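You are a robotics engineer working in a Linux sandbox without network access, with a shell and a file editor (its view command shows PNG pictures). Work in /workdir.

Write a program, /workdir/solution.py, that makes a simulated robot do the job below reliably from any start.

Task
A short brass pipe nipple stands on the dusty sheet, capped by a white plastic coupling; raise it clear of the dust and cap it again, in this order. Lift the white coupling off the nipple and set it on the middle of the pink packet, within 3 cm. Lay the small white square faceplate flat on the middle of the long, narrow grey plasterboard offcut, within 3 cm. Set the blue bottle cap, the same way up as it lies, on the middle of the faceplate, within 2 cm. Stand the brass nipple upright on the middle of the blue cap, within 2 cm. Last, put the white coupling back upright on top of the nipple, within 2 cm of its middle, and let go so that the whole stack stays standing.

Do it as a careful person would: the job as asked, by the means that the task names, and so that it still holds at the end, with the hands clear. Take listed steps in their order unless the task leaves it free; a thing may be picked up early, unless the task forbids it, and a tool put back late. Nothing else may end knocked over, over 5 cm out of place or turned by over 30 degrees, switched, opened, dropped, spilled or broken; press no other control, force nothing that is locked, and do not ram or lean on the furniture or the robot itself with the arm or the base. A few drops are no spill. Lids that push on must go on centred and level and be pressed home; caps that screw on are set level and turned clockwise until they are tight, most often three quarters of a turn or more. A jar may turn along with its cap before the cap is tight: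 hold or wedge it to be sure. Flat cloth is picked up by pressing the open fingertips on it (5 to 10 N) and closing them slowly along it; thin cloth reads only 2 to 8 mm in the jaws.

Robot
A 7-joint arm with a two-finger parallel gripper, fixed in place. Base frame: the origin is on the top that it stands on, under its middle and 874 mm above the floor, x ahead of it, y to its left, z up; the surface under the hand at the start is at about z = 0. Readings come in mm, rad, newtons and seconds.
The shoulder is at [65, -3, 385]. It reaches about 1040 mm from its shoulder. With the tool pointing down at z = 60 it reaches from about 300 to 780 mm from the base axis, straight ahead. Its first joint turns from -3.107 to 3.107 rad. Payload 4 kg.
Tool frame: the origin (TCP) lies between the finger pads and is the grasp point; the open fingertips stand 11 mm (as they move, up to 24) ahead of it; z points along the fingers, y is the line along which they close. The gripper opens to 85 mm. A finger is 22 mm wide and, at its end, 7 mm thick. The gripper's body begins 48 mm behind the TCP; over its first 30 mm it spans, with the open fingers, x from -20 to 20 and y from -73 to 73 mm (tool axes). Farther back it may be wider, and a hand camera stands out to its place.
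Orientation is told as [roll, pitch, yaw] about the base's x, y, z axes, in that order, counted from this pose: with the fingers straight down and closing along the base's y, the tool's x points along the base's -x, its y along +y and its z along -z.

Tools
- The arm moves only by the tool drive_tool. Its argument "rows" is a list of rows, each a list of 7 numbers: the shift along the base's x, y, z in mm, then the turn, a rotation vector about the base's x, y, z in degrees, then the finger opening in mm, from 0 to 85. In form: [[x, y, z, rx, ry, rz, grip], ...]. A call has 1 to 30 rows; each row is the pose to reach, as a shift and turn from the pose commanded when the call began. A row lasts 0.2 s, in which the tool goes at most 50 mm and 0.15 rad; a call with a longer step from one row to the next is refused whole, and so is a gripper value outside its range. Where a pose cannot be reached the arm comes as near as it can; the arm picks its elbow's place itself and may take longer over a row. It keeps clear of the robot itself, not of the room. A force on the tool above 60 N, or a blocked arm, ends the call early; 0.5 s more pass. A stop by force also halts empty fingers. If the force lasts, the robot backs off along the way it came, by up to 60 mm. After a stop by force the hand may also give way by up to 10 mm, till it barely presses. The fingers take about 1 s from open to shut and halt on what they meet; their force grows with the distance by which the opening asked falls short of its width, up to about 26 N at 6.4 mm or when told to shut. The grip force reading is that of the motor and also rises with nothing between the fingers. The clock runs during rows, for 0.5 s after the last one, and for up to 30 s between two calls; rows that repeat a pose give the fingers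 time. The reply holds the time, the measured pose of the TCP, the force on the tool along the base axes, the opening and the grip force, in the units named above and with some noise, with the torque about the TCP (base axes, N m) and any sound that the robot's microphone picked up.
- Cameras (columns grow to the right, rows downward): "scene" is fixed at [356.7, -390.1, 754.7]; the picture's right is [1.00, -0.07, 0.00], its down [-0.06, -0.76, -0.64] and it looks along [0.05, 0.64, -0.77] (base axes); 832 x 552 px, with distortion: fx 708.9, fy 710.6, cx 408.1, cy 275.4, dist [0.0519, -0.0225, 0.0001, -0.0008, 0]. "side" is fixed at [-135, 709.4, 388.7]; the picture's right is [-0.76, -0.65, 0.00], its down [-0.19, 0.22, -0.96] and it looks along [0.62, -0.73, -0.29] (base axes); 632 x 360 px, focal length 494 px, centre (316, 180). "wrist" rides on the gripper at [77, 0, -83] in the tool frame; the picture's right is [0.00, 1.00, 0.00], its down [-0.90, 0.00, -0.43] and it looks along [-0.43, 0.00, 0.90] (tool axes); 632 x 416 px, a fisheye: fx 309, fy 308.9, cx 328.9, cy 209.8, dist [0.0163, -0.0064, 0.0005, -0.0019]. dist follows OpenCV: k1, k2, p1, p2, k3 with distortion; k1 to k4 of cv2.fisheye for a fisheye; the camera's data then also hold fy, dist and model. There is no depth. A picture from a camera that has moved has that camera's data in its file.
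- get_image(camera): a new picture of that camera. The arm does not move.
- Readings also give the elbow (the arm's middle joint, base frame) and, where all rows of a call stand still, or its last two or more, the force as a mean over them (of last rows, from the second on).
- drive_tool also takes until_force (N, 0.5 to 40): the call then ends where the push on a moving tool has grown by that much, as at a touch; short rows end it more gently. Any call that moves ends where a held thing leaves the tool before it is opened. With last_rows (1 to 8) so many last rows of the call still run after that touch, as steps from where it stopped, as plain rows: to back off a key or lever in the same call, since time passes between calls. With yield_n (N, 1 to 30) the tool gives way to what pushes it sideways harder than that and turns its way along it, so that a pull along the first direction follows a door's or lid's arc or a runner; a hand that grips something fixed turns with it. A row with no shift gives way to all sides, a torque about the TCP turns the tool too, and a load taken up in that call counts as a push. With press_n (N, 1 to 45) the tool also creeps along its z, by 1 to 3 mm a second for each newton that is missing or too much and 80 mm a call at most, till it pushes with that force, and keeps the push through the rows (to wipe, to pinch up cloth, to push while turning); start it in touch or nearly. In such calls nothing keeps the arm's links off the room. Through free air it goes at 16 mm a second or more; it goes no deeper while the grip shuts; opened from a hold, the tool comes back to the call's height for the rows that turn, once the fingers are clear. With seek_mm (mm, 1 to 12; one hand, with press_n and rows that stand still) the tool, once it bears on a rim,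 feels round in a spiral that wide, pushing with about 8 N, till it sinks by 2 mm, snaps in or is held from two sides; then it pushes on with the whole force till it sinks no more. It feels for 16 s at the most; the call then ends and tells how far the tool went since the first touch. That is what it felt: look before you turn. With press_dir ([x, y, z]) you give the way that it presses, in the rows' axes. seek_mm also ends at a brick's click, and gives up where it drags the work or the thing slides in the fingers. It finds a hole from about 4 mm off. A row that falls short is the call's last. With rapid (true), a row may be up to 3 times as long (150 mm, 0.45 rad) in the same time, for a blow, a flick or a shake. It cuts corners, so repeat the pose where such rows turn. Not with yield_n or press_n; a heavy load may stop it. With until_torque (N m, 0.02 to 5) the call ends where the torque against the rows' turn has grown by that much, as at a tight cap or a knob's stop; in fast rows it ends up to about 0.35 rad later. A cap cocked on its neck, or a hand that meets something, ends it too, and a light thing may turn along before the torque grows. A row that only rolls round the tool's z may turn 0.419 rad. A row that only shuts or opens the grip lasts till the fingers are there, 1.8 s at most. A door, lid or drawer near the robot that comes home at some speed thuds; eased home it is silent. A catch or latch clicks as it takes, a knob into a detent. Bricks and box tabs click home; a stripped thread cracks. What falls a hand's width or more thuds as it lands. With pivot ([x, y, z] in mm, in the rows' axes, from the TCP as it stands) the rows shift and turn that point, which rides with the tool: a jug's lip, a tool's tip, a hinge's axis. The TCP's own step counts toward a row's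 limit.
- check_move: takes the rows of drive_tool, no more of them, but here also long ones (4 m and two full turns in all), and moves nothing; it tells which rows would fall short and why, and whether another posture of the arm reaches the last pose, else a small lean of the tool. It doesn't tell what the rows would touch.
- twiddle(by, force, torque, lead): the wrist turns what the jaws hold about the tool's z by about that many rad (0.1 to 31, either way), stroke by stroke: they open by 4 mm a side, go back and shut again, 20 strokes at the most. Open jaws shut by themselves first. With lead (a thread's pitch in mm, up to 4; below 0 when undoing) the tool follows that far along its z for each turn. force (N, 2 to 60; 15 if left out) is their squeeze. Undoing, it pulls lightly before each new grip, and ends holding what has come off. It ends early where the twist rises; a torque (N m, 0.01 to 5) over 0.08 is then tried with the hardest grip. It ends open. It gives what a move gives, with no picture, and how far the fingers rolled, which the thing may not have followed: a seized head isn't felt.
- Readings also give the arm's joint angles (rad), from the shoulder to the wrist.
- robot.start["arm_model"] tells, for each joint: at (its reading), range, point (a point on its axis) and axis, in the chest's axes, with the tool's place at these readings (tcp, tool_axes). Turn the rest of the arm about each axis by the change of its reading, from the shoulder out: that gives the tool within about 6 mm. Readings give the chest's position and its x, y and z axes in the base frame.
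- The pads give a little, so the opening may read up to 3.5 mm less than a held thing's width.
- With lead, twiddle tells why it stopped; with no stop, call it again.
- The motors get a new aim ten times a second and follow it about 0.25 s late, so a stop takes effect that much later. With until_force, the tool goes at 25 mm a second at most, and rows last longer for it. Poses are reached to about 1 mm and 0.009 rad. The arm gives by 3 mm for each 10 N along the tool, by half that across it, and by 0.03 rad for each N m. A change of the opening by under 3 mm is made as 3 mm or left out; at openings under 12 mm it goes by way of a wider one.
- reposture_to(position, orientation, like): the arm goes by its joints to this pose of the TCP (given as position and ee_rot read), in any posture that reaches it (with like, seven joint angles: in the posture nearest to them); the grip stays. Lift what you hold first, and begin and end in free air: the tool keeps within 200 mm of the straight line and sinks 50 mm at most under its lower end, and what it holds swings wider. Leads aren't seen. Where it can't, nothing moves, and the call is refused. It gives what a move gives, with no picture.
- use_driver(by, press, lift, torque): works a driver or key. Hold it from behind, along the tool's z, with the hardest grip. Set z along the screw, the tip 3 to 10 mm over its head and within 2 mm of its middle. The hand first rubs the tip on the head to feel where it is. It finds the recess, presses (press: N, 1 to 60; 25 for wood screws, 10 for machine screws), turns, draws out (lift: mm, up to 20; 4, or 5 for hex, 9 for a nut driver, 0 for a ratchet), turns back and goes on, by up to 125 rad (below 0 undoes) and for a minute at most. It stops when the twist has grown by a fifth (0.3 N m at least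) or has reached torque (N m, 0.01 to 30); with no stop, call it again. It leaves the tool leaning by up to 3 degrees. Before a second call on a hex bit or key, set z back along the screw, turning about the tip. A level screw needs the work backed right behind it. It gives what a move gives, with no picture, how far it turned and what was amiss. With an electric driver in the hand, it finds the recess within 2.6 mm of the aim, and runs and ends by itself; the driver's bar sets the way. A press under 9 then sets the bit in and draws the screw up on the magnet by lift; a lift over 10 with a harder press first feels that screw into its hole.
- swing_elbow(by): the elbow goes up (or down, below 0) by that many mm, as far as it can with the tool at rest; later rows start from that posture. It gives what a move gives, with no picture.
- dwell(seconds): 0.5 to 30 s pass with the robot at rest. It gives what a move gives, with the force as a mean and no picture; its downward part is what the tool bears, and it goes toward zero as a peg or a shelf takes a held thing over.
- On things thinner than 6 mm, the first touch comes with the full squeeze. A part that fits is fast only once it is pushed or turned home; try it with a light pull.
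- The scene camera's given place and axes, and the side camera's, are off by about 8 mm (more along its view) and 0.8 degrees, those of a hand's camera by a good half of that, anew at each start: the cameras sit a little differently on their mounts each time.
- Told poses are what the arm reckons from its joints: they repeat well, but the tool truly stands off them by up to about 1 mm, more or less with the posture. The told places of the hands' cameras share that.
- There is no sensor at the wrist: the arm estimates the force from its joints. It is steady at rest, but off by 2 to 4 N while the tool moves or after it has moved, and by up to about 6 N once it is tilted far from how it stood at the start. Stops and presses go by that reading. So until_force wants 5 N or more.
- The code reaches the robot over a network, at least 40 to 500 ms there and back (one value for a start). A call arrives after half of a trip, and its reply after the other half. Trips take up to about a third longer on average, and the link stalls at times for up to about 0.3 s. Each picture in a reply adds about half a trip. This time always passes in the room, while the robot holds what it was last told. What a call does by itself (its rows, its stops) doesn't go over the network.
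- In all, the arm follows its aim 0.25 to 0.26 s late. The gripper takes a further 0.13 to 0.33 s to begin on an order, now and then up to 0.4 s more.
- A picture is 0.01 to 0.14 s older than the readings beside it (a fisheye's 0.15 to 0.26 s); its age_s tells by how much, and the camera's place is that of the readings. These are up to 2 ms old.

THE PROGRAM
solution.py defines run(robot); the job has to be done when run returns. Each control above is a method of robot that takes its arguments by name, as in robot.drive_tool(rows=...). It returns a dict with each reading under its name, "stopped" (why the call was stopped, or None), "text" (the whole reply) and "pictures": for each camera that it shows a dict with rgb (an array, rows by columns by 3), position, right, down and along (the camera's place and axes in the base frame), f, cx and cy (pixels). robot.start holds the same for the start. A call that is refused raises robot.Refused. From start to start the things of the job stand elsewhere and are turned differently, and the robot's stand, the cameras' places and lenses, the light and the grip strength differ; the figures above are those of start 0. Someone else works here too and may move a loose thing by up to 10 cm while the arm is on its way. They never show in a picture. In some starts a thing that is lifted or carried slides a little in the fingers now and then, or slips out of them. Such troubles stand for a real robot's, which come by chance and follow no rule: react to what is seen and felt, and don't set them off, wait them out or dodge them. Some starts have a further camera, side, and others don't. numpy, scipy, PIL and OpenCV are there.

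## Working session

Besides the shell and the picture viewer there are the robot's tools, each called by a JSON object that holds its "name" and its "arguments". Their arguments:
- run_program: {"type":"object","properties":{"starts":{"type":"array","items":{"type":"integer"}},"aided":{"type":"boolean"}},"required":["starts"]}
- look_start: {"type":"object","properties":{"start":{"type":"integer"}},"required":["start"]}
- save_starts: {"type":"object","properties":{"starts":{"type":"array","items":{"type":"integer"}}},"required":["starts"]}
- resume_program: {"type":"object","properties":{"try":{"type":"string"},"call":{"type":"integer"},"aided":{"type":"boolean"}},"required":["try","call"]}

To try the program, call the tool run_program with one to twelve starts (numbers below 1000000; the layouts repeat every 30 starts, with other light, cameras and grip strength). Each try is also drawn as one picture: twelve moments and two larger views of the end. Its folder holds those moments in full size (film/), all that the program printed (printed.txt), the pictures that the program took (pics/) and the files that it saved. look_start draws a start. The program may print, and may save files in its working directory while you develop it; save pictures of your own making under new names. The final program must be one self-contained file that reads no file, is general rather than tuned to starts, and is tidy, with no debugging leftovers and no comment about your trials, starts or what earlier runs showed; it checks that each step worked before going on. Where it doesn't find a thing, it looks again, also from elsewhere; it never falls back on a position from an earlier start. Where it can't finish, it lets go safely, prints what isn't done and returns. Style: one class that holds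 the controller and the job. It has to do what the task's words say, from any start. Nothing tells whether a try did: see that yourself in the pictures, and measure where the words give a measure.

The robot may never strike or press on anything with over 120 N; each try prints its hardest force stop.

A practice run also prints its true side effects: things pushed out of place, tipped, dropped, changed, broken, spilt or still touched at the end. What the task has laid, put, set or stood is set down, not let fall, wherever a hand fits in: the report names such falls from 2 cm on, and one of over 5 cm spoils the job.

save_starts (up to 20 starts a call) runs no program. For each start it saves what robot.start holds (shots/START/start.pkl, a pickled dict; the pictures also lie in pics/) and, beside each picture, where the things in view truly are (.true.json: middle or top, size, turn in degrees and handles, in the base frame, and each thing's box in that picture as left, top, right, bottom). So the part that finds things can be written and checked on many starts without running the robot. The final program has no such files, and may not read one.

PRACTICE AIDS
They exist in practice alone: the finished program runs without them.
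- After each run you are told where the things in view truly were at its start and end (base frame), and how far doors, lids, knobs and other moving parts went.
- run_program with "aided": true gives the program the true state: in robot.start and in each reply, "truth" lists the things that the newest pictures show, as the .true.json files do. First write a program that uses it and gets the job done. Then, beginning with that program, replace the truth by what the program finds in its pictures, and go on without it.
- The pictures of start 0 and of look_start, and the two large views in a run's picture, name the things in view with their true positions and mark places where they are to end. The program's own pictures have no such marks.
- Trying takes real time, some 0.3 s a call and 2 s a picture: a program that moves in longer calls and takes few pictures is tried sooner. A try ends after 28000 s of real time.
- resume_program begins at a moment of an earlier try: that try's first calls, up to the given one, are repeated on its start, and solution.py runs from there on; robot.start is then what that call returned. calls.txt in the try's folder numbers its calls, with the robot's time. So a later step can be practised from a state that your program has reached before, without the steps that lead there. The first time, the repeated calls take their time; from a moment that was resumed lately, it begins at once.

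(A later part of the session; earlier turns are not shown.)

View /workdir/dev/c.jpg

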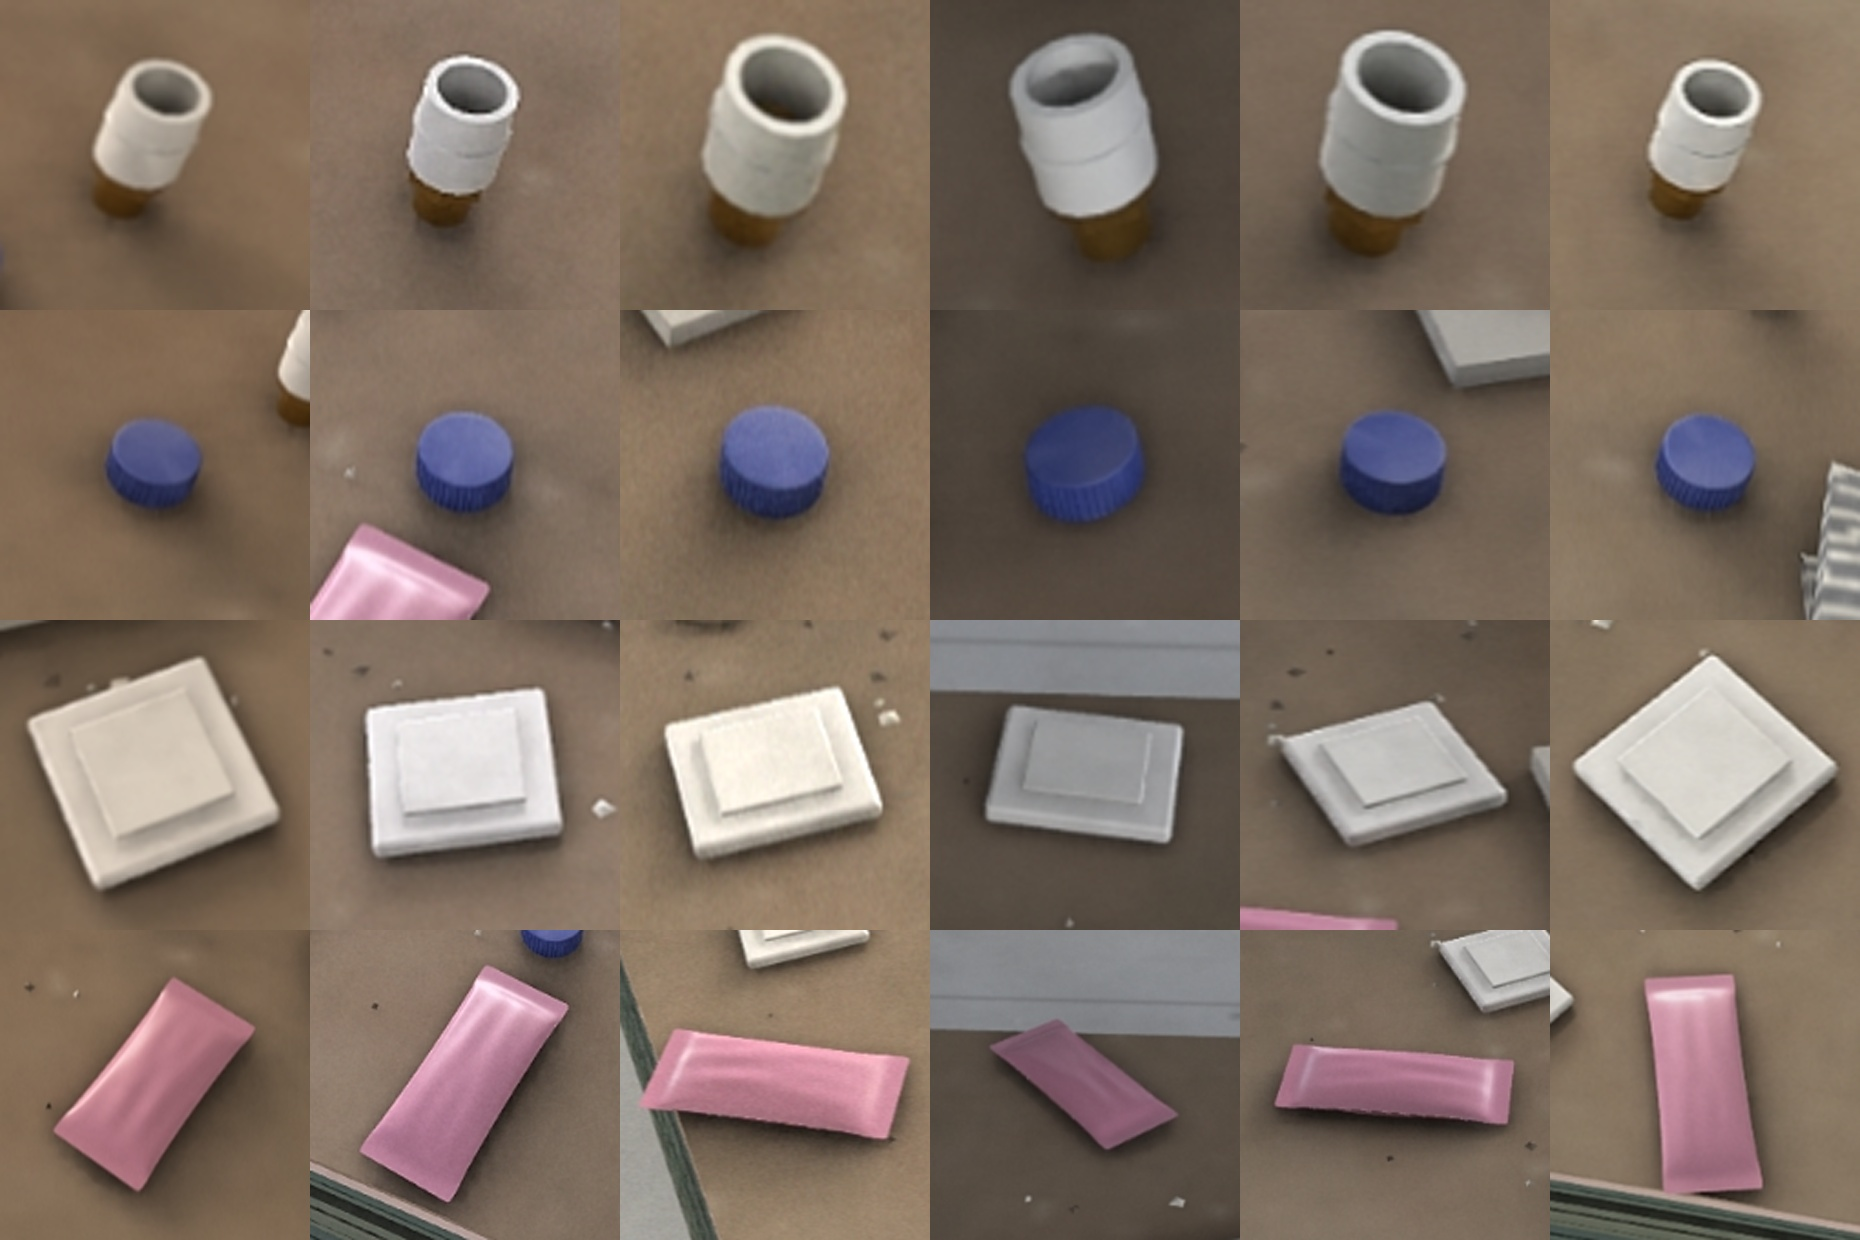

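```bash
cd /workdir; cat > solution.py <<'E'
import numpy as np, pickle, time
from scipy.spatial.transform import Rotation as Rot
def run(robot):
    st=robot.start
    print(st.keys())
    print(st.get('truth'))
    cmd=[np.array(st['position'],float),Rot.from_euler('xyz',st['ee_rot'])]
    log=[]
    def rows_to(p,R,g):
        d=np.array(p)-cmd[0]; rv=(R*cmd[1].inv()).as_rotvec()
        n=int(max(1,np.ceil(np.linalg.norm(d)/40),np.ceil(np.linalg.norm(rv)/0.13)))
        return [[*(d*k/n),*np.degrees(rv*k/n),g] for k in range(1,n+1)]
    def go(p,yaw=0,pitch=0,g=85,pic=True):
        R=Rot.from_euler('z',yaw,degrees=True)*Rot.from_euler('y',pitch,degrees=True)
        rows=[[float(x) for x in r] for r in rows_to(p,R,g)]
        t=time.time()
        r=robot.drive_tool(rows=rows)
        cmd[0]=np.array(p,float);cmd[1]=R
        print('go',p,yaw,pitch,len(rows),'t',round(time.time()-t,2),list(r['pictures']) if 'pictures' in r else None); print(r['text'])
        if pic:
            t=time.time()
            r=robot.get_image(camera='wrist'); print('pic',round(time.time()-t,2),r.keys(),r['text'])
            log.append(r)
        return r
    go([480,60,300])
    for z in (20,45,100,150,200):
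        r=robot.check_move(rows=[[750-480,220-60,z-300,0,0,0,85]]); print(z,r)
    go([750,220,150])
    go([750,220,90])
    go([750,220,90],yaw=90)
    go([750,220,90],yaw=-60)
    go([668,186,90],yaw=-60)
    go([365,26,90],yaw=19)
    go([365,26,40],yaw=19)
    go([365,26,40],yaw=109)
    go([365,26,40],yaw=-71)
    go([326,142,80],yaw=0)
    go([326,142,80],yaw=0,g=30)
    go([326,142,80],yaw=0,g=0)
    pickle.dump(log,open('log.pkl','wb'))
E
```

```text
(no output)
```

{"name": "run_program", "arguments": {"starts": [0], "aided": true}}

```text
start 0: the program ran to its end; ended at 43 s after 31 calls; force stops 0; side effects: none; picture: runs/003_start0/film.png
truly, at the start (base frame, mm): white pipe coupling middle [750.0, 220.0, 44.0], turned 180.0 degrees; wall plug packet middle [638.0, 8.0, 10.0], turned -45.0 degrees; blank faceplate middle [365.0, 26.0, 5.0], turned 109.0 degrees; plasterboard offcut middle [326.0, 142.0, 6.0], turned -169.0 degrees; bottle cap middle [668.0, 186.0, 9.0], turned -163.0 degrees; brass nipple middle [750.0, 220.0, 20.0], turned 180.0 degrees; red-tipped batten middle [400.0, 412.0, 29.0], turned -159.0 degrees; black pipe socket middle [124.0, 545.0, 29.0], turned 180.0 degrees; plaster flake middle [160.0, 120.0, 3.0], turned -71.0 degrees
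truly, at the end (base frame, mm): white pipe coupling middle [750.0, 220.0, 44.0], turned 180.0 degrees; wall plug packet middle [638.0, 8.0, 10.0], turned -45.0 degrees; blank faceplate middle [336.0, -45.0, 5.0], turned 120.0 degrees; plasterboard offcut middle [326.0, 142.0, 6.0], turned -169.0 degrees; bottle cap middle [668.0, 186.0, 9.0], turned -163.0 degrees; brass nipple middle [750.0, 220.0, 20.0], turned 180.0 degrees; plaster flake middle [240.0, 19.0, 3.0], turned -113.0 degrees; plaster flake middle [160.0, 120.0, 3.0], turned -71.0 degrees; red-tipped batten middle [400.0, 412.0, 29.0], turned -159.0 degrees
truly, parts that move: moisture meter switch turns from 0 (shut) to 90 (open) degrees: 0 at the start, 0 to 0 on the way, 0 at the end; drywall screw gun clutch ring turns from 0 (shut) to 360 (open) degrees: 0 at the start, 0 to 0 on the way, 0 at the end
0.0], [0.0, 0.0, 1.0]]
pic 2.82 dict_keys(['stopped', 'text', 'taken', 'truth', 'pictures']) taken
go [365, 26, 40] -71 0 25 t 16.28 []
clock: 37.9
position: [365.0, 26.8, 40.1]
ee_rot: [0.005, -0.003, 3.067]
force: [-0.2, -1.2, 0.0]
moment: [0.04, 0.01, -0.03]
opening: 85.1
grasp_force: 0.0
joint angles: [0.094, 0.845, 0.003, 2.32, 3.037, 0.019, 3.081]
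elbow: [374.1, 24.1, 664.0]
out of reach, approached as far as the arm can: row 19 (row 19: joint 5, 7 at its end (1 is at the shoulder); short by 1.0 mm and 0.087 rad)
joints allow a turn about the tool's z of: [6.283, 0.0]
chest position: [-0.1, 0.0, 384.9]
chest axes: [[1.0, 0.0, 0.0], [0.0, 1.0, 0.0], [0.0, 0.0, 1.0]]
pic 2.99 dict_keys(['stopped', 'text', 'taken', 'truth', 'pictures']) taken
go [326, 142, 80] 0 0 10 t 2.19 []
clock: 39.1
position: [364.4, 30.8, 41.2]
ee_rot: [0.005, 0.002, 3.088]
force: [0.0, -3.2, -0.7]
moment: [0.43, 0.11, 0.01]
opening: 85.1
grasp_force: 0.1
joint angles: [0.108, 0.841, 0.003, 2.327, 3.046, 0.03, 3.081]
elbow: [373.1, 28.0, 665.0]
out of reach, approached as far as the arm can: row 1 (row 1: joint 5, 7 at its end (1 is at the shoulder); short by 9.0 mm and 0.105 rad)
joints allow a turn about the tool's z of: [6.283, 0.0]
chest position: [-0.1, 0.0, 384.9]
chest axes: [[1.0, 0.0, 0.0], [0.0, 1.0, 0.0], [0.0, 0.0, 1.0]]
pic 1.63 dict_keys(['stopped', 'text', 'taken', 'truth', 'pictures']) taken
go [326, 142, 80] 0 0 1 t 4.71 []
clock: 41.1
position: [364.2, 30.3, 41.1]
ee_rot: [0.005, 0.002, 3.088]
force: [-0.2, -3.1, -0.4]
mean force: [-0.12, -3.11, -0.34]
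moment: [0.41, 0.06, -0.03]
opening: 30.5
grasp_force: 0.1
joint angles: [0.105, 0.843, 0.003, 2.327, 3.047, 0.03, 3.081]
elbow: [373.1, 28.0, 665.0]
joints allow a turn about the tool's z of: [6.283, 0.0]
chest position: [-0.1, 0.0, 384.9]
chest axes: [[1.0, 0.0, 0.0], [0.0, 1.0, 0.0], [0.0, 0.0, 1.0]]
pic 1.88 dict_keys(['stopped', 'text', 'taken', 'truth', 'pictures']) taken
go [326, 142, 80] 0 0 1 t 3.29 []
clock: 42.9
position: [364.2, 30.3, 41.2]
ee_rot: [0.005, 0.002, 3.088]
force: [-0.2, -3.1, -0.3]
mean force: [-0.15, -3.09, -0.3]
moment: [0.45, 0.07, -0.02]
opening: 0.0
grasp_force: 21.0
joint angles: [0.105, 0.843, 0.003, 2.327, 3.047, 0.03, 3.081]
elbow: [373.1, 28.0, 665.0]
joints allow a turn about the tool's z of: [6.283, 0.0]
chest position: [-0.1, 0.0, 384.9]
chest axes: [[1.0, 0.0, 0.0], [0.0, 1.0, 0.0], [0.0, 0.0, 1.0]]
pic 2.14 dict_keys(['stopped', 'text', 'taken', 'truth', 'pictures']) taken
```

```bash
cd /workdir; ls runs/003_start0 runs/003_start0/pics | head -60; cat runs/003_start0/calls.txt | cut -c1-150; grep -v -e chest -e moment -e grasp_f runs/003_start0/printed.txt | cut -c1-400| head -130
```

```text
runs/003_start0:
calls.txt
film
film.png
log.pkl
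pics
printed.txt
solution.py

runs/003_start0/pics:
000_scene.json
000_scene.png
000_side.json
000_side.png
000_wrist.json
000_wrist.png
002_wrist.json
002_wrist.png
010_wrist.json
010_wrist.png
012_wrist.json
012_wrist.png
014_wrist.json
014_wrist.png
017_wrist.json
017_wrist.png
019_wrist.json
019_wrist.png
022_wrist.json
022_wrist.png
024_wrist.json
024_wrist.png
027_wrist.json
027_wrist.png
030_wrist.json
030_wrist.png
032_wrist.json
032_wrist.png
034_wrist.json
034_wrist.png
036_wrist.json
036_wrist.png
1 3.6 s drive_tool
2 3.8 s get_image
3 4.1 s check_move
4 4.3 s check_move
5 4.5 s check_move
6 4.7 s check_move
7 4.8 s check_move
8 8.4 s drive_tool
9 8.6 s get_image
10 9.8 s drive_tool
11 10.0 s get_image
12 13.2 s drive_tool
13 13.4 s get_image
14 18.4 s drive_tool
15 18.6 s get_image
16 20.9 s drive_tool
17 21.1 s get_image
18 24.1 s drive_tool
19 24.3 s get_image
20 26.2 s drive_tool
21 26.4 s get_image
22 29.8 s drive_tool
23 30.0 s get_image
24 37.9 s drive_tool
25 38.1 s get_image
26 39.1 s drive_tool
27 39.3 s get_image
28 41.1 s drive_tool
29 41.3 s get_image
30 42.9 s drive_tool
31 43.1 s get_image
[{'name': 'white pipe coupling', 'centre': [750.0, 220.0, 44.0], 'size': [32.0, 30.0, 38.0], 'yaw': 180.0, 'tilt': 0, 'foot_top_z': [25.0, 63.0]}, {'name': 'wall plug packet', 'centre': [638.0, 8.0, 10.0], 'size': [60.0, 150.0, 20.0], 'yaw': -45.0, 'tilt': 0, 'foot_top_z': [0.0, 20.0]}, {'name': 'blank faceplate', 'centre': [365.0, 26.0, 5.0], 'size': [82.0, 82.0, 9.0], 'yaw': 109.0, 'tilt': 0, 'f
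go [480, 60, 300] 0 0 11 t 8.22 []
clock: 3.6
position: [479.9, 60.8, 300.3]
ee_rot: [0.0, 0.0, -0.002]
force: [0.0, -1.9, 1.2]
opening: 85.1
joint angles: [0.176, 0.38, 0.049, 1.744, -0.021, 1.018, 3.021]
elbow: [215.0, 22.1, 774.9]
joints allow a turn about the tool's z of: [6.283, -1.222]
pic 2.33 dict_keys(['stopped', 'text', 'taken', 'truth', 'pictures']) taken
20 {'stopped': None, 'text': 'every row is in reach', 'every row is in reach': '', 'truth': [{'name': 'white pipe coupling', 'centre': [750.0, 220.0, 44.0], 'size': [32.0, 30.0, 38.0], 'yaw': 180.0, 'tilt': 0, 'foot_top_z': [25.0, 63.0]}, {'name': 'wall plug packet', 'centre': [638.0, 8.0, 10.0], 'size': [60.0, 150.0, 20.0], 'yaw': -45.0, 'tilt': 0, 'foot_top_z': [0.0, 20.0]}, {'name': 'blank face
45 {'stopped': None, 'text': 'every row is in reach', 'every row is in reach': '', 'truth': [{'name': 'white pipe coupling', 'centre': [750.0, 220.0, 44.0], 'size': [32.0, 30.0, 38.0], 'yaw': 180.0, 'tilt': 0, 'foot_top_z': [25.0, 63.0]}, {'name': 'wall plug packet', 'centre': [638.0, 8.0, 10.0], 'size': [60.0, 150.0, 20.0], 'yaw': -45.0, 'tilt': 0, 'foot_top_z': [0.0, 20.0]}, {'name': 'blank face
100 {'stopped': None, 'text': 'every row is in reach', 'every row is in reach': '', 'truth': [{'name': 'white pipe coupling', 'centre': [750.0, 220.0, 44.0], 'size': [32.0, 30.0, 38.0], 'yaw': 180.0, 'tilt': 0, 'foot_top_z': [25.0, 63.0]}, {'name': 'wall plug packet', 'centre': [638.0, 8.0, 10.0], 'size': [60.0, 150.0, 20.0], 'yaw': -45.0, 'tilt': 0, 'foot_top_z': [0.0, 20.0]}, {'name': 'blank fac
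150 {'stopped': None, 'text': 'every row is in reach', 'every row is in reach': '', 'truth': [{'name': 'white pipe coupling', 'centre': [750.0, 220.0, 44.0], 'size': [32.0, 30.0, 38.0], 'yaw': 180.0, 'tilt': 0, 'foot_top_z': [25.0, 63.0]}, {'name': 'wall plug packet', 'centre': [638.0, 8.0, 10.0], 'size': [60.0, 150.0, 20.0], 'yaw': -45.0, 'tilt': 0, 'foot_top_z': [0.0, 20.0]}, {'name': 'blank fac
200 {'stopped': None, 'text': 'every row is in reach', 'every row is in reach': '', 'truth': [{'name': 'white pipe coupling', 'centre': [750.0, 220.0, 44.0], 'size': [32.0, 30.0, 38.0], 'yaw': 180.0, 'tilt': 0, 'foot_top_z': [25.0, 63.0]}, {'name': 'wall plug packet', 'centre': [638.0, 8.0, 10.0], 'size': [60.0, 150.0, 20.0], 'yaw': -45.0, 'tilt': 0, 'foot_top_z': [0.0, 20.0]}, {'name': 'blank fac
go [750, 220, 150] 0 0 9 t 7.76 []
clock: 8.4
position: [750.0, 220.1, 149.9]
ee_rot: [0.0, 0.002, -0.002]
force: [2.1, -2.5, 0.3]
opening: 85.1
joint angles: [0.298, 1.354, -0.077, 0.269, 0.077, 1.52, 2.822]
elbow: [454.0, 114.9, 476.0]
joints allow a turn about the tool's z of: [5.934, -0.175]
pic 2.98 dict_keys(['stopped', 'text', 'taken', 'truth', 'pictures']) taken
go [750, 220, 90] 0 0 2 t 2.79 []
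clock: 9.8
position: [749.8, 219.8, 90.3]
ee_rot: [0.0, 0.002, -0.002]
force: [0.3, -1.2, 0.6]
opening: 85.1
joint angles: [0.295, 1.407, -0.08, 0.34, 0.08, 1.398, 2.819]
elbow: [459.0, 115.9, 454.1]
joints allow a turn about the tool's z of: [5.934, -0.175]
pic 1.81 dict_keys(['stopped', 'text', 'taken', 'truth', 'pictures']) taken
go [750, 220, 90] 90 0 13 t 6.38 []
clock: 13.2
position: [749.4, 219.7, 90.8]
ee_rot: [0.0, 0.002, 0.433]
force: [-0.2, -1.1, 0.2]
opening: 85.1
joint angles: [0.183, 1.557, -1.501, 0.328, 1.501, 1.562, 3.063]
elbow: [476.0, 66.0, 397.0]
out of reach, approached as far as the arm can: row 4 (row 4: joint 7 at its end (1 is at the shoulder); short by 0.0 mm and 0.052 rad)
joints allow a turn about the tool's z of: [6.109, 0.0]
pic 1.83 dict_keys(['stopped', 'text', 'taken', 'truth', 'pictures']) taken
go [750, 220, 90] -60 0 21 t 8.03 []
clock: 18.4
position: [749.5, 219.9, 90.6]
ee_rot: [-0.001, -0.002, -2.187]
force: [-0.6, -2.0, 1.3]
opening: 85.1
joint angles: [0.187, 1.546, -1.417, 0.318, 1.417, 1.55, 0.454]
elbow: [475.0, 67.8, 400.9]
joints allow a turn about the tool's z of: [3.491, -2.618]
pic 2.66 dict_keys(['stopped', 'text', 'taken', 'truth', 'pictures']) taken
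go [668, 186, 90] -60 0 3 t 5.5 []
clock: 20.9
position: [667.4, 186.6, 89.4]
ee_rot: [-0.001, -0.002, -2.187]
force: [-0.7, -1.2, -0.4]
opening: 85.1
joint angles: [-0.12, 1.52, -1.466, 1.033, 1.471, 1.51, 0.049]
elbow: [475.9, -61.1, 413.1]
joints allow a turn about the tool's z of: [3.142, -2.967]
pic 1.74 dict_keys(['stopped', 'text', 'taken', 'truth', 'pictures']) taken
go [365, 26, 90] 19 0 11 t 4.79 []
clock: 24.1
position: [364.8, 26.4, 89.7]
ee_rot: [0.002, 0.002, -0.808]
force: [0.5, 0.8, -1.0]
opening: 85.1
joint angles: [-0.731, 1.496, -1.51, 2.302, 1.557, 1.471, 0.764]
elbow: [365.0, -288.0, 423.0]
joints allow a turn about the tool's z of: [3.84, -2.269]
pic 2.72 dict_keys(['stopped', 'text', 'taken', 'truth', 'pictures']) taken
go [365, 26, 40] 19 0 2 t 4.47 []
clock: 26.2
position: [364.9, 25.5, 40.6]
ee_rot: [0.002, 0.0, -0.81]
force: [0.3, -1.4, 0.2]
opening: 85.1
joint angles: [-0.728, 1.6, -1.395, 2.299, 1.712, 1.459, 0.75]
elbow: [366.9, -288.0, 379.1]
joints allow a turn about the tool's z of: [3.84, -2.269]
pic 1.66 dict_keys(['stopped', 'text', 'taken', 'truth', 'pictures']) taken
go [365, 26, 40] 109 0 13 t 5.48 []
clock: 29.8
position: [364.7, 26.0, 40.2]
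ee_rot: [0.0, -0.002, 0.763]
force: [-0.3, -0.2, 2.8]
opening: 85.1
joint angles: [-0.719, 1.543, -1.34, 2.299, 1.705, 1.381, 2.314]
elbow: [370.0, -285.0, 402.9]
joints allow a turn about the tool's z of: [5.411, -0.698]
pic 2.82 dict_keys(['stopped', 'text', 'taken', 'truth', 'pictures']) taken
go [365, 26, 40] -71 0 25 t 16.28 []
clock: 37.9
position: [365.0, 26.8, 40.1]
ee_rot: [0.005, -0.003, 3.067]
force: [-0.2, -1.2, 0.0]
opening: 85.1
joint angles: [0.094, 0.845, 0.003, 2.32, 3.037, 0.019, 3.081]
elbow: [374.1, 24.1, 664.0]
out of reach, approached as far as the arm can: row 19 (row 19: joint 5, 7 at its end (1 is at the shoulder); short by 1.0 mm and 0.087 rad)
joints allow a turn about the tool's z of: [6.283, 0.0]
pic 2.99 dict_keys(['stopped', 'text', 'taken', 'truth', 'pictures']) taken
go [326, 142, 80] 0 0 10 t 2.19 []
clock: 39.1
position: [364.4, 30.8, 41.2]
ee_rot: [0.005, 0.002, 3.088]
force: [0.0, -3.2, -0.7]
opening: 85.1
joint angles: [0.108, 0.841, 0.003, 2.327, 3.046, 0.03, 3.081]
elbow: [373.1, 28.0, 665.0]
out of reach, approached as far as the arm can: row 1 (row 1: joint 5, 7 at its end (1 is at the shoulder); short by 9.0 mm and 0.105 rad)
joints allow a turn about the tool's z of: [6.283, 0.0]
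pic 1.63 dict_keys(['stopped', 'text', 'taken', 'truth', 'pictures']) taken
go [326, 142, 80] 0 0 1 t 4.71 []
clock: 41.1
position: [364.2, 30.3, 41.1]
ee_rot: [0.005, 0.002, 3.088]
force: [-0.2, -3.1, -0.4]
mean force: [-0.12, -3.11, -0.34]
opening: 30.5
joint angles: [0.105, 0.843, 0.003, 2.327, 3.047, 0.03, 3.081]
elbow: [373.1, 28.0, 665.0]
joints allow a turn about the tool's z of: [6.283, 0.0]
pic 1.88 dict_keys(['stopped', 'text', 'taken', 'truth', 'pictures']) taken
```

View /workdir/runs/003_start0/film.png

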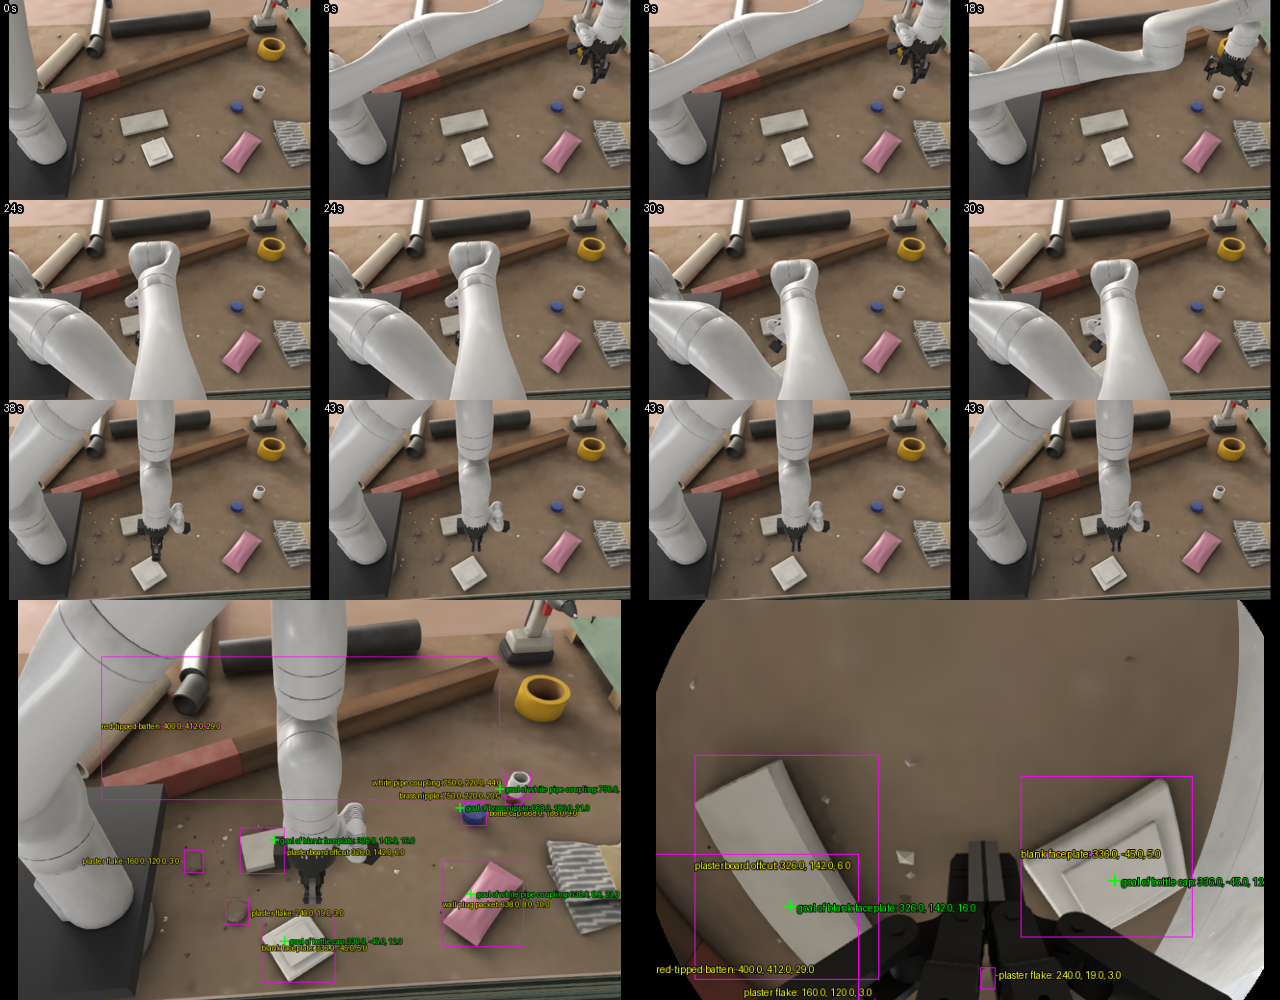

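```bash
cd /workdir; cat > dev/mont.py <<'E'
import sys,cv2,numpy as np,os
out=sys.argv[1]; cols=int(sys.argv[2]); fs=sys.argv[3:]
ims=[]
for f in fs:
    im=cv2.imread(f)
    if ims and im.shape!=ims[0].shape: im=cv2.resize(im,ims[0].shape[1::-1],interpolation=cv2.INTER_AREA)
    cv2.putText(im,os.path.basename(f)[:-4],(5,18),0,0.55,(0,255,255),1); ims.append(im)
while len(ims)%cols: ims.append(ims[0]*0)
cv2.imwrite(out,np.vstack([np.hstack(ims[i:i+cols]) for i in range(0,len(ims),cols)]),[1,92])
E
python3 dev/mont.py dev/m.jpg 3 $(ls runs/003_start0/pics/*wrist.png | tail -12)
```

```text
(no output)
```

View /workdir/dev/m.jpg

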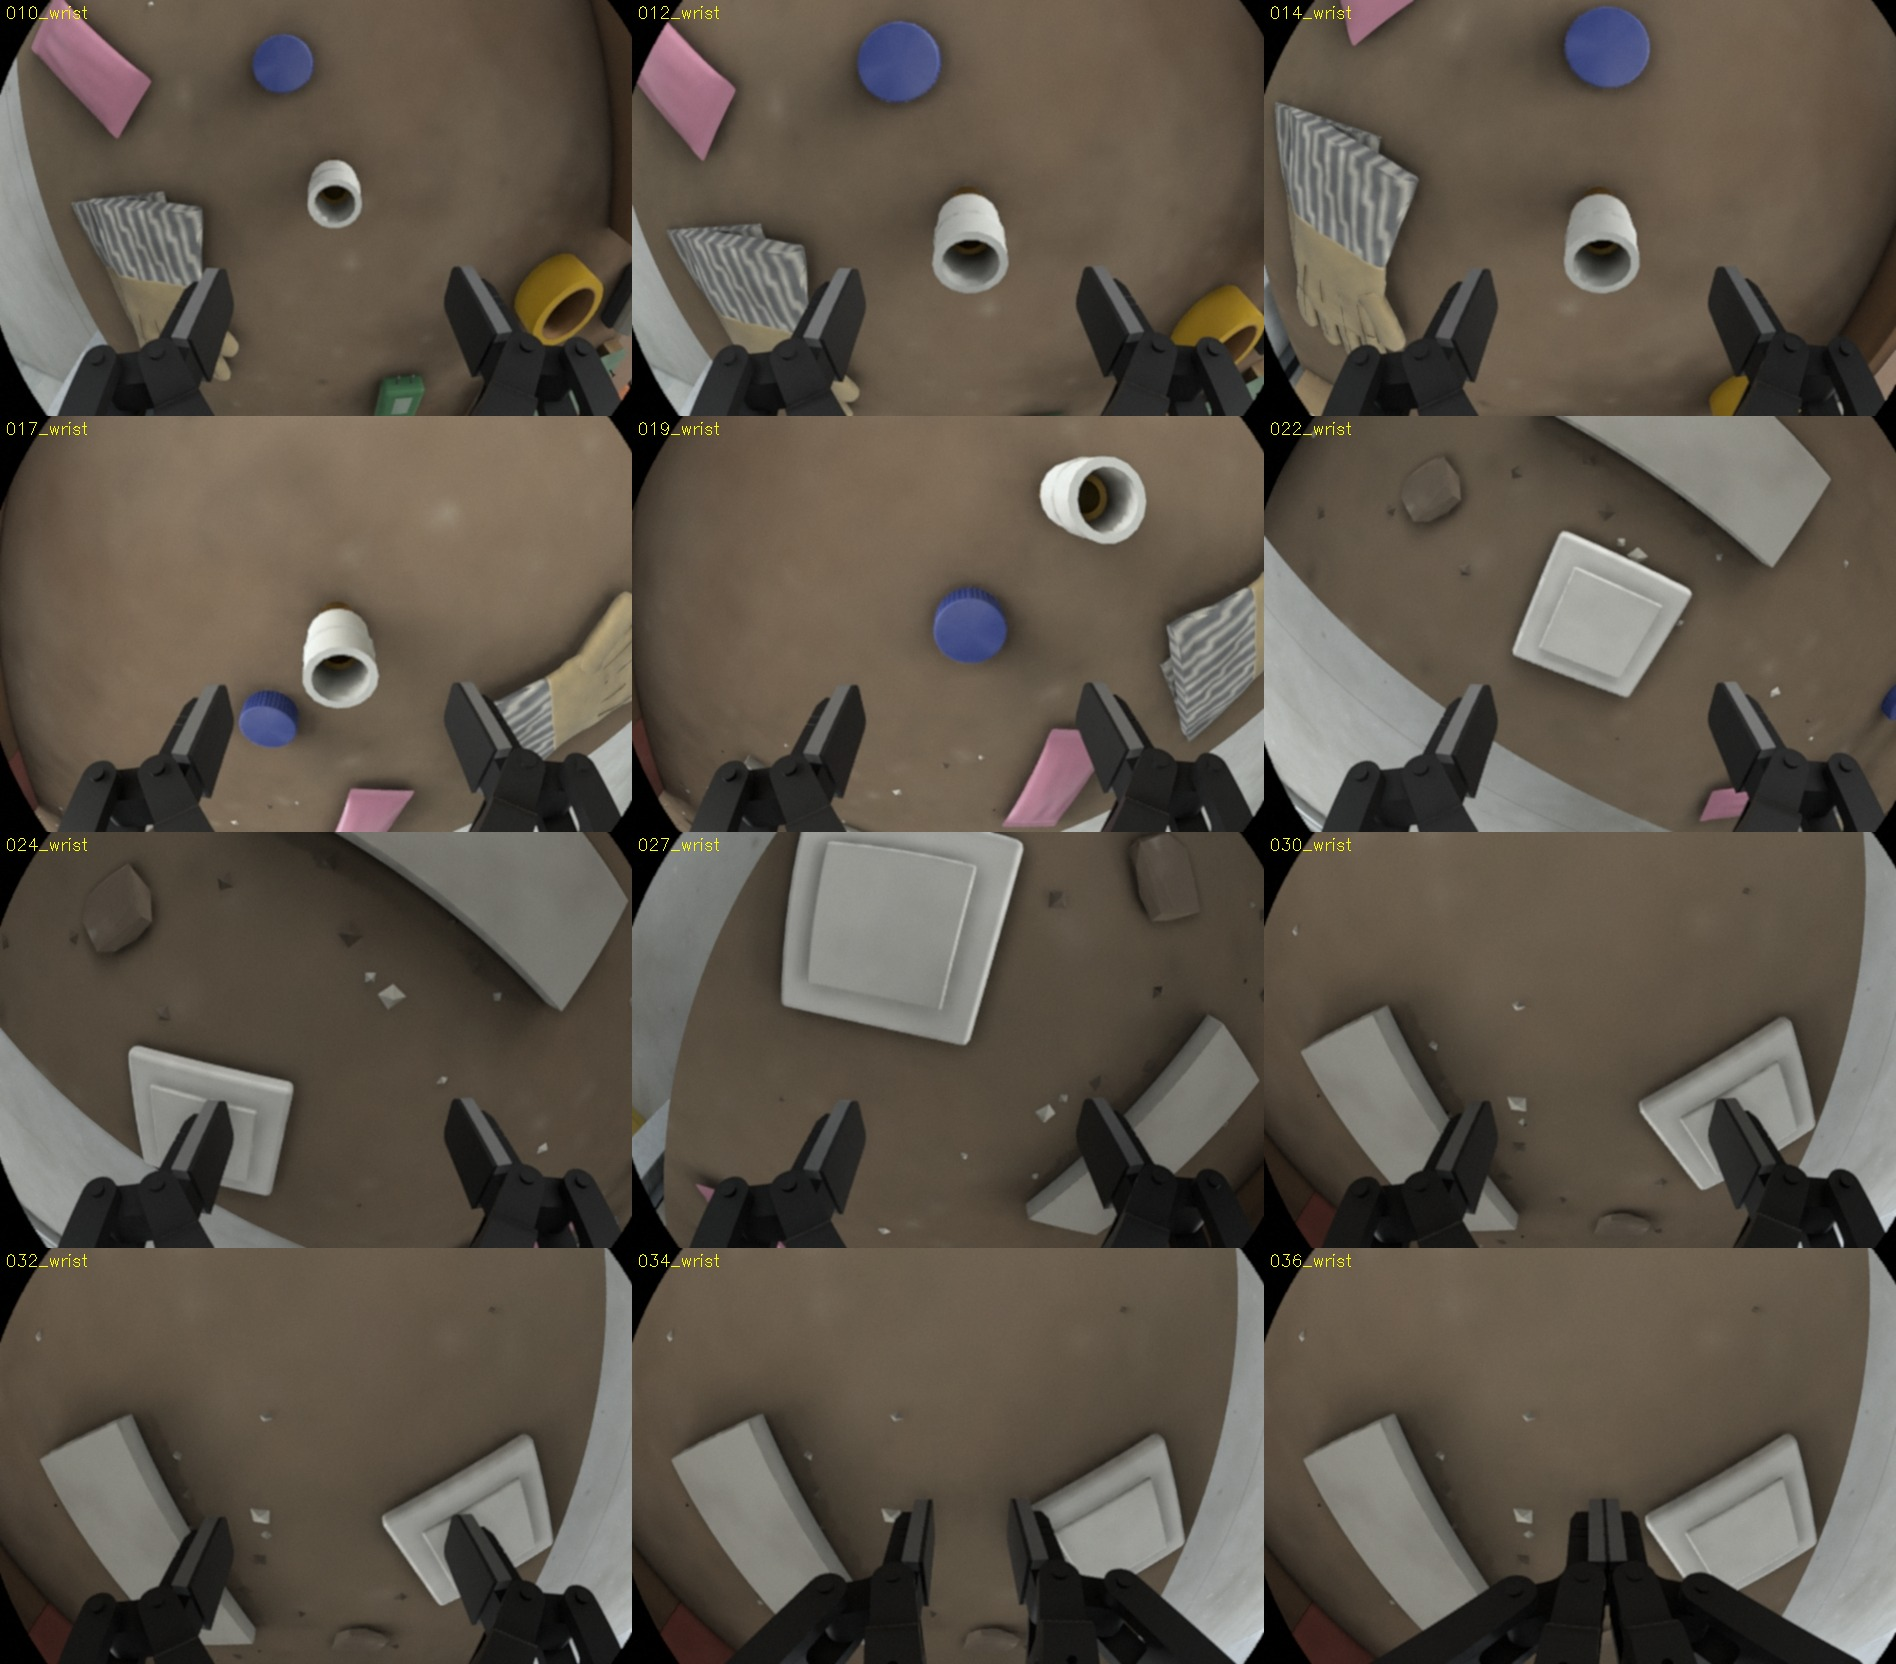

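```bash
cd /workdir; python3 - <<'E'
import pickle,numpy as np,cv2
from scipy.spatial.transform import Rotation as Rot
np.set_printoptions(precision=3,suppress=True,linewidth=200)
for i in range(0,40,2):
    s=pickle.load(open(f'shots/{i}/start.pkl','rb'));p=s['pictures']['wrist']
    R=Rot.from_euler('xyz',s['ee_rot']).as_matrix()@np.diag([-1,1,-1])
    print(i,R.T@(p['position']-s['position']),R.T@p['along'],R.T@p['right'],p['f'],p['cx'],p['cy'],p['rgb'].shape,p['model'],round(s['joint angles'][6],2), s['opening'])
ims=[cv2.resize(cv2.imread(f'shots/{i}/pics/000_wrist.png'),(474,312),interpolation=cv2.INTER_AREA) for i in range(20)]
cv2.imwrite('dev/m.jpg',np.vstack([np.hstack(ims[r*4:r*4+4]) for r in range(5)]))
E
```

```text
0 [ 77.699  -0.655 -83.7  ] [-0.431 -0.     0.902] [0.001 1.    0.001] 309.0 328.9 209.8 (416, 632, 3) fisheye 1.96 85.1
2 [ 76.899  -0.754 -83.5  ] [-0.429 -0.     0.903] [0.002 1.    0.001] 309.0 328.9 209.8 (416, 632, 3) fisheye -2.45 85.3
4 [ 77.8    -0.256 -83.7  ] [-0.43  -0.     0.903] [0.002 1.    0.001] 309.0 328.9 209.8 (416, 632, 3) fisheye 2.2 85.1
6 [ 77.8  -0.3 -83.6] [-0.431  0.     0.902] [0. 1. 0.] 309.0 328.9 209.8 (416, 632, 3) fisheye -2.44 85.2
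8 [ 76.135   0.762 -83.851] [-0.43   0.     0.903] [0.001 1.    0.   ] 309.0 328.9 209.8 (416, 632, 3) fisheye 2.44 85.2
10 [ 77.3   1.  -83.8] [-0.43  -0.001  0.903] [-0.003  1.    -0.   ] 309.0 328.9 209.8 (416, 632, 3) fisheye 2.63 85.2
12 [ 77.615  -0.655 -83.678] [-0.431  0.001  0.903] [ 0.     1.    -0.001] 309.0 328.9 209.8 (416, 632, 3) fisheye 2.65 85.1
14 [ 76.431  -0.953 -83.553] [-0.431 -0.     0.902] [0.001 1.    0.001] 309.0 328.9 209.8 (416, 632, 3) fisheye -2.52 85.3
16 [ 76.535   0.979 -83.855] [-0.429  0.001  0.903] [ 0.001  1.    -0.001] 309.0 328.9 209.8 (416, 632, 3) fisheye -2.44 85.2
18 [ 77.616  -0.155 -83.878] [-0.431  0.001  0.902] [ 0.     1.    -0.001] 309.0 328.9 209.8 (416, 632, 3) fisheye 2.57 85.1
20 [ 77.398  -0.855 -83.7  ] [-0.431  0.     0.902] [ 0.001  1.    -0.   ] 309.0 328.9 209.8 (416, 632, 3) fisheye -2.43 85.0
22 [ 77.432   0.6   -83.955] [-0.43  -0.001  0.903] [-0.001  1.     0.   ] 309.0 328.9 209.8 (416, 632, 3) fisheye -2.35 85.2
24 [ 76.6   0.9 -83.6] [-0.431 -0.001  0.902] [0.001 1.    0.001] 309.0 328.9 209.8 (416, 632, 3) fisheye -2.49 85.1
26 [ 77.167  -0.567 -83.545] [-0.431  0.002  0.902] [ 0.001  1.    -0.002] 309.0 328.9 209.8 (416, 632, 3) fisheye 2.39 85.2
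28 [ 76.3   0.8 -83.5] [-0.43  -0.     0.903] [-0.001  1.    -0.   ] 309.0 328.9 209.8 (416, 632, 3) fisheye 2.38 85.2
30 [ 76.232  -0.62  -83.552] [-0.43   0.001  0.903] [-0.001  1.    -0.001] 309.0 328.9 209.8 (416, 632, 3) fisheye -2.41 85.3
32 [ 77.567   0.079 -83.345] [-0.431  0.002  0.902] [ 0.002  1.    -0.002] 309.0 328.9 209.8 (416, 632, 3) fisheye 2.42 85.3
34 [ 77.502   0.845 -83.6  ] [-0.43  -0.     0.903] [0.001 1.    0.001] 309.0 328.9 209.8 (416, 632, 3) fisheye -2.55 85.1
36 [ 77.9    -0.122 -83.8  ] [-0.43   0.001  0.903] [ 0.001  1.    -0.001] 309.0 328.9 209.8 (416, 632, 3) fisheye -2.42 85.3
38 [ 76.4     0.849 -83.603] [-0.431 -0.     0.902] [-0.001  1.    -0.   ] 309.0 328.9 209.8 (416, 632, 3) fisheye -2.31 85.3
```

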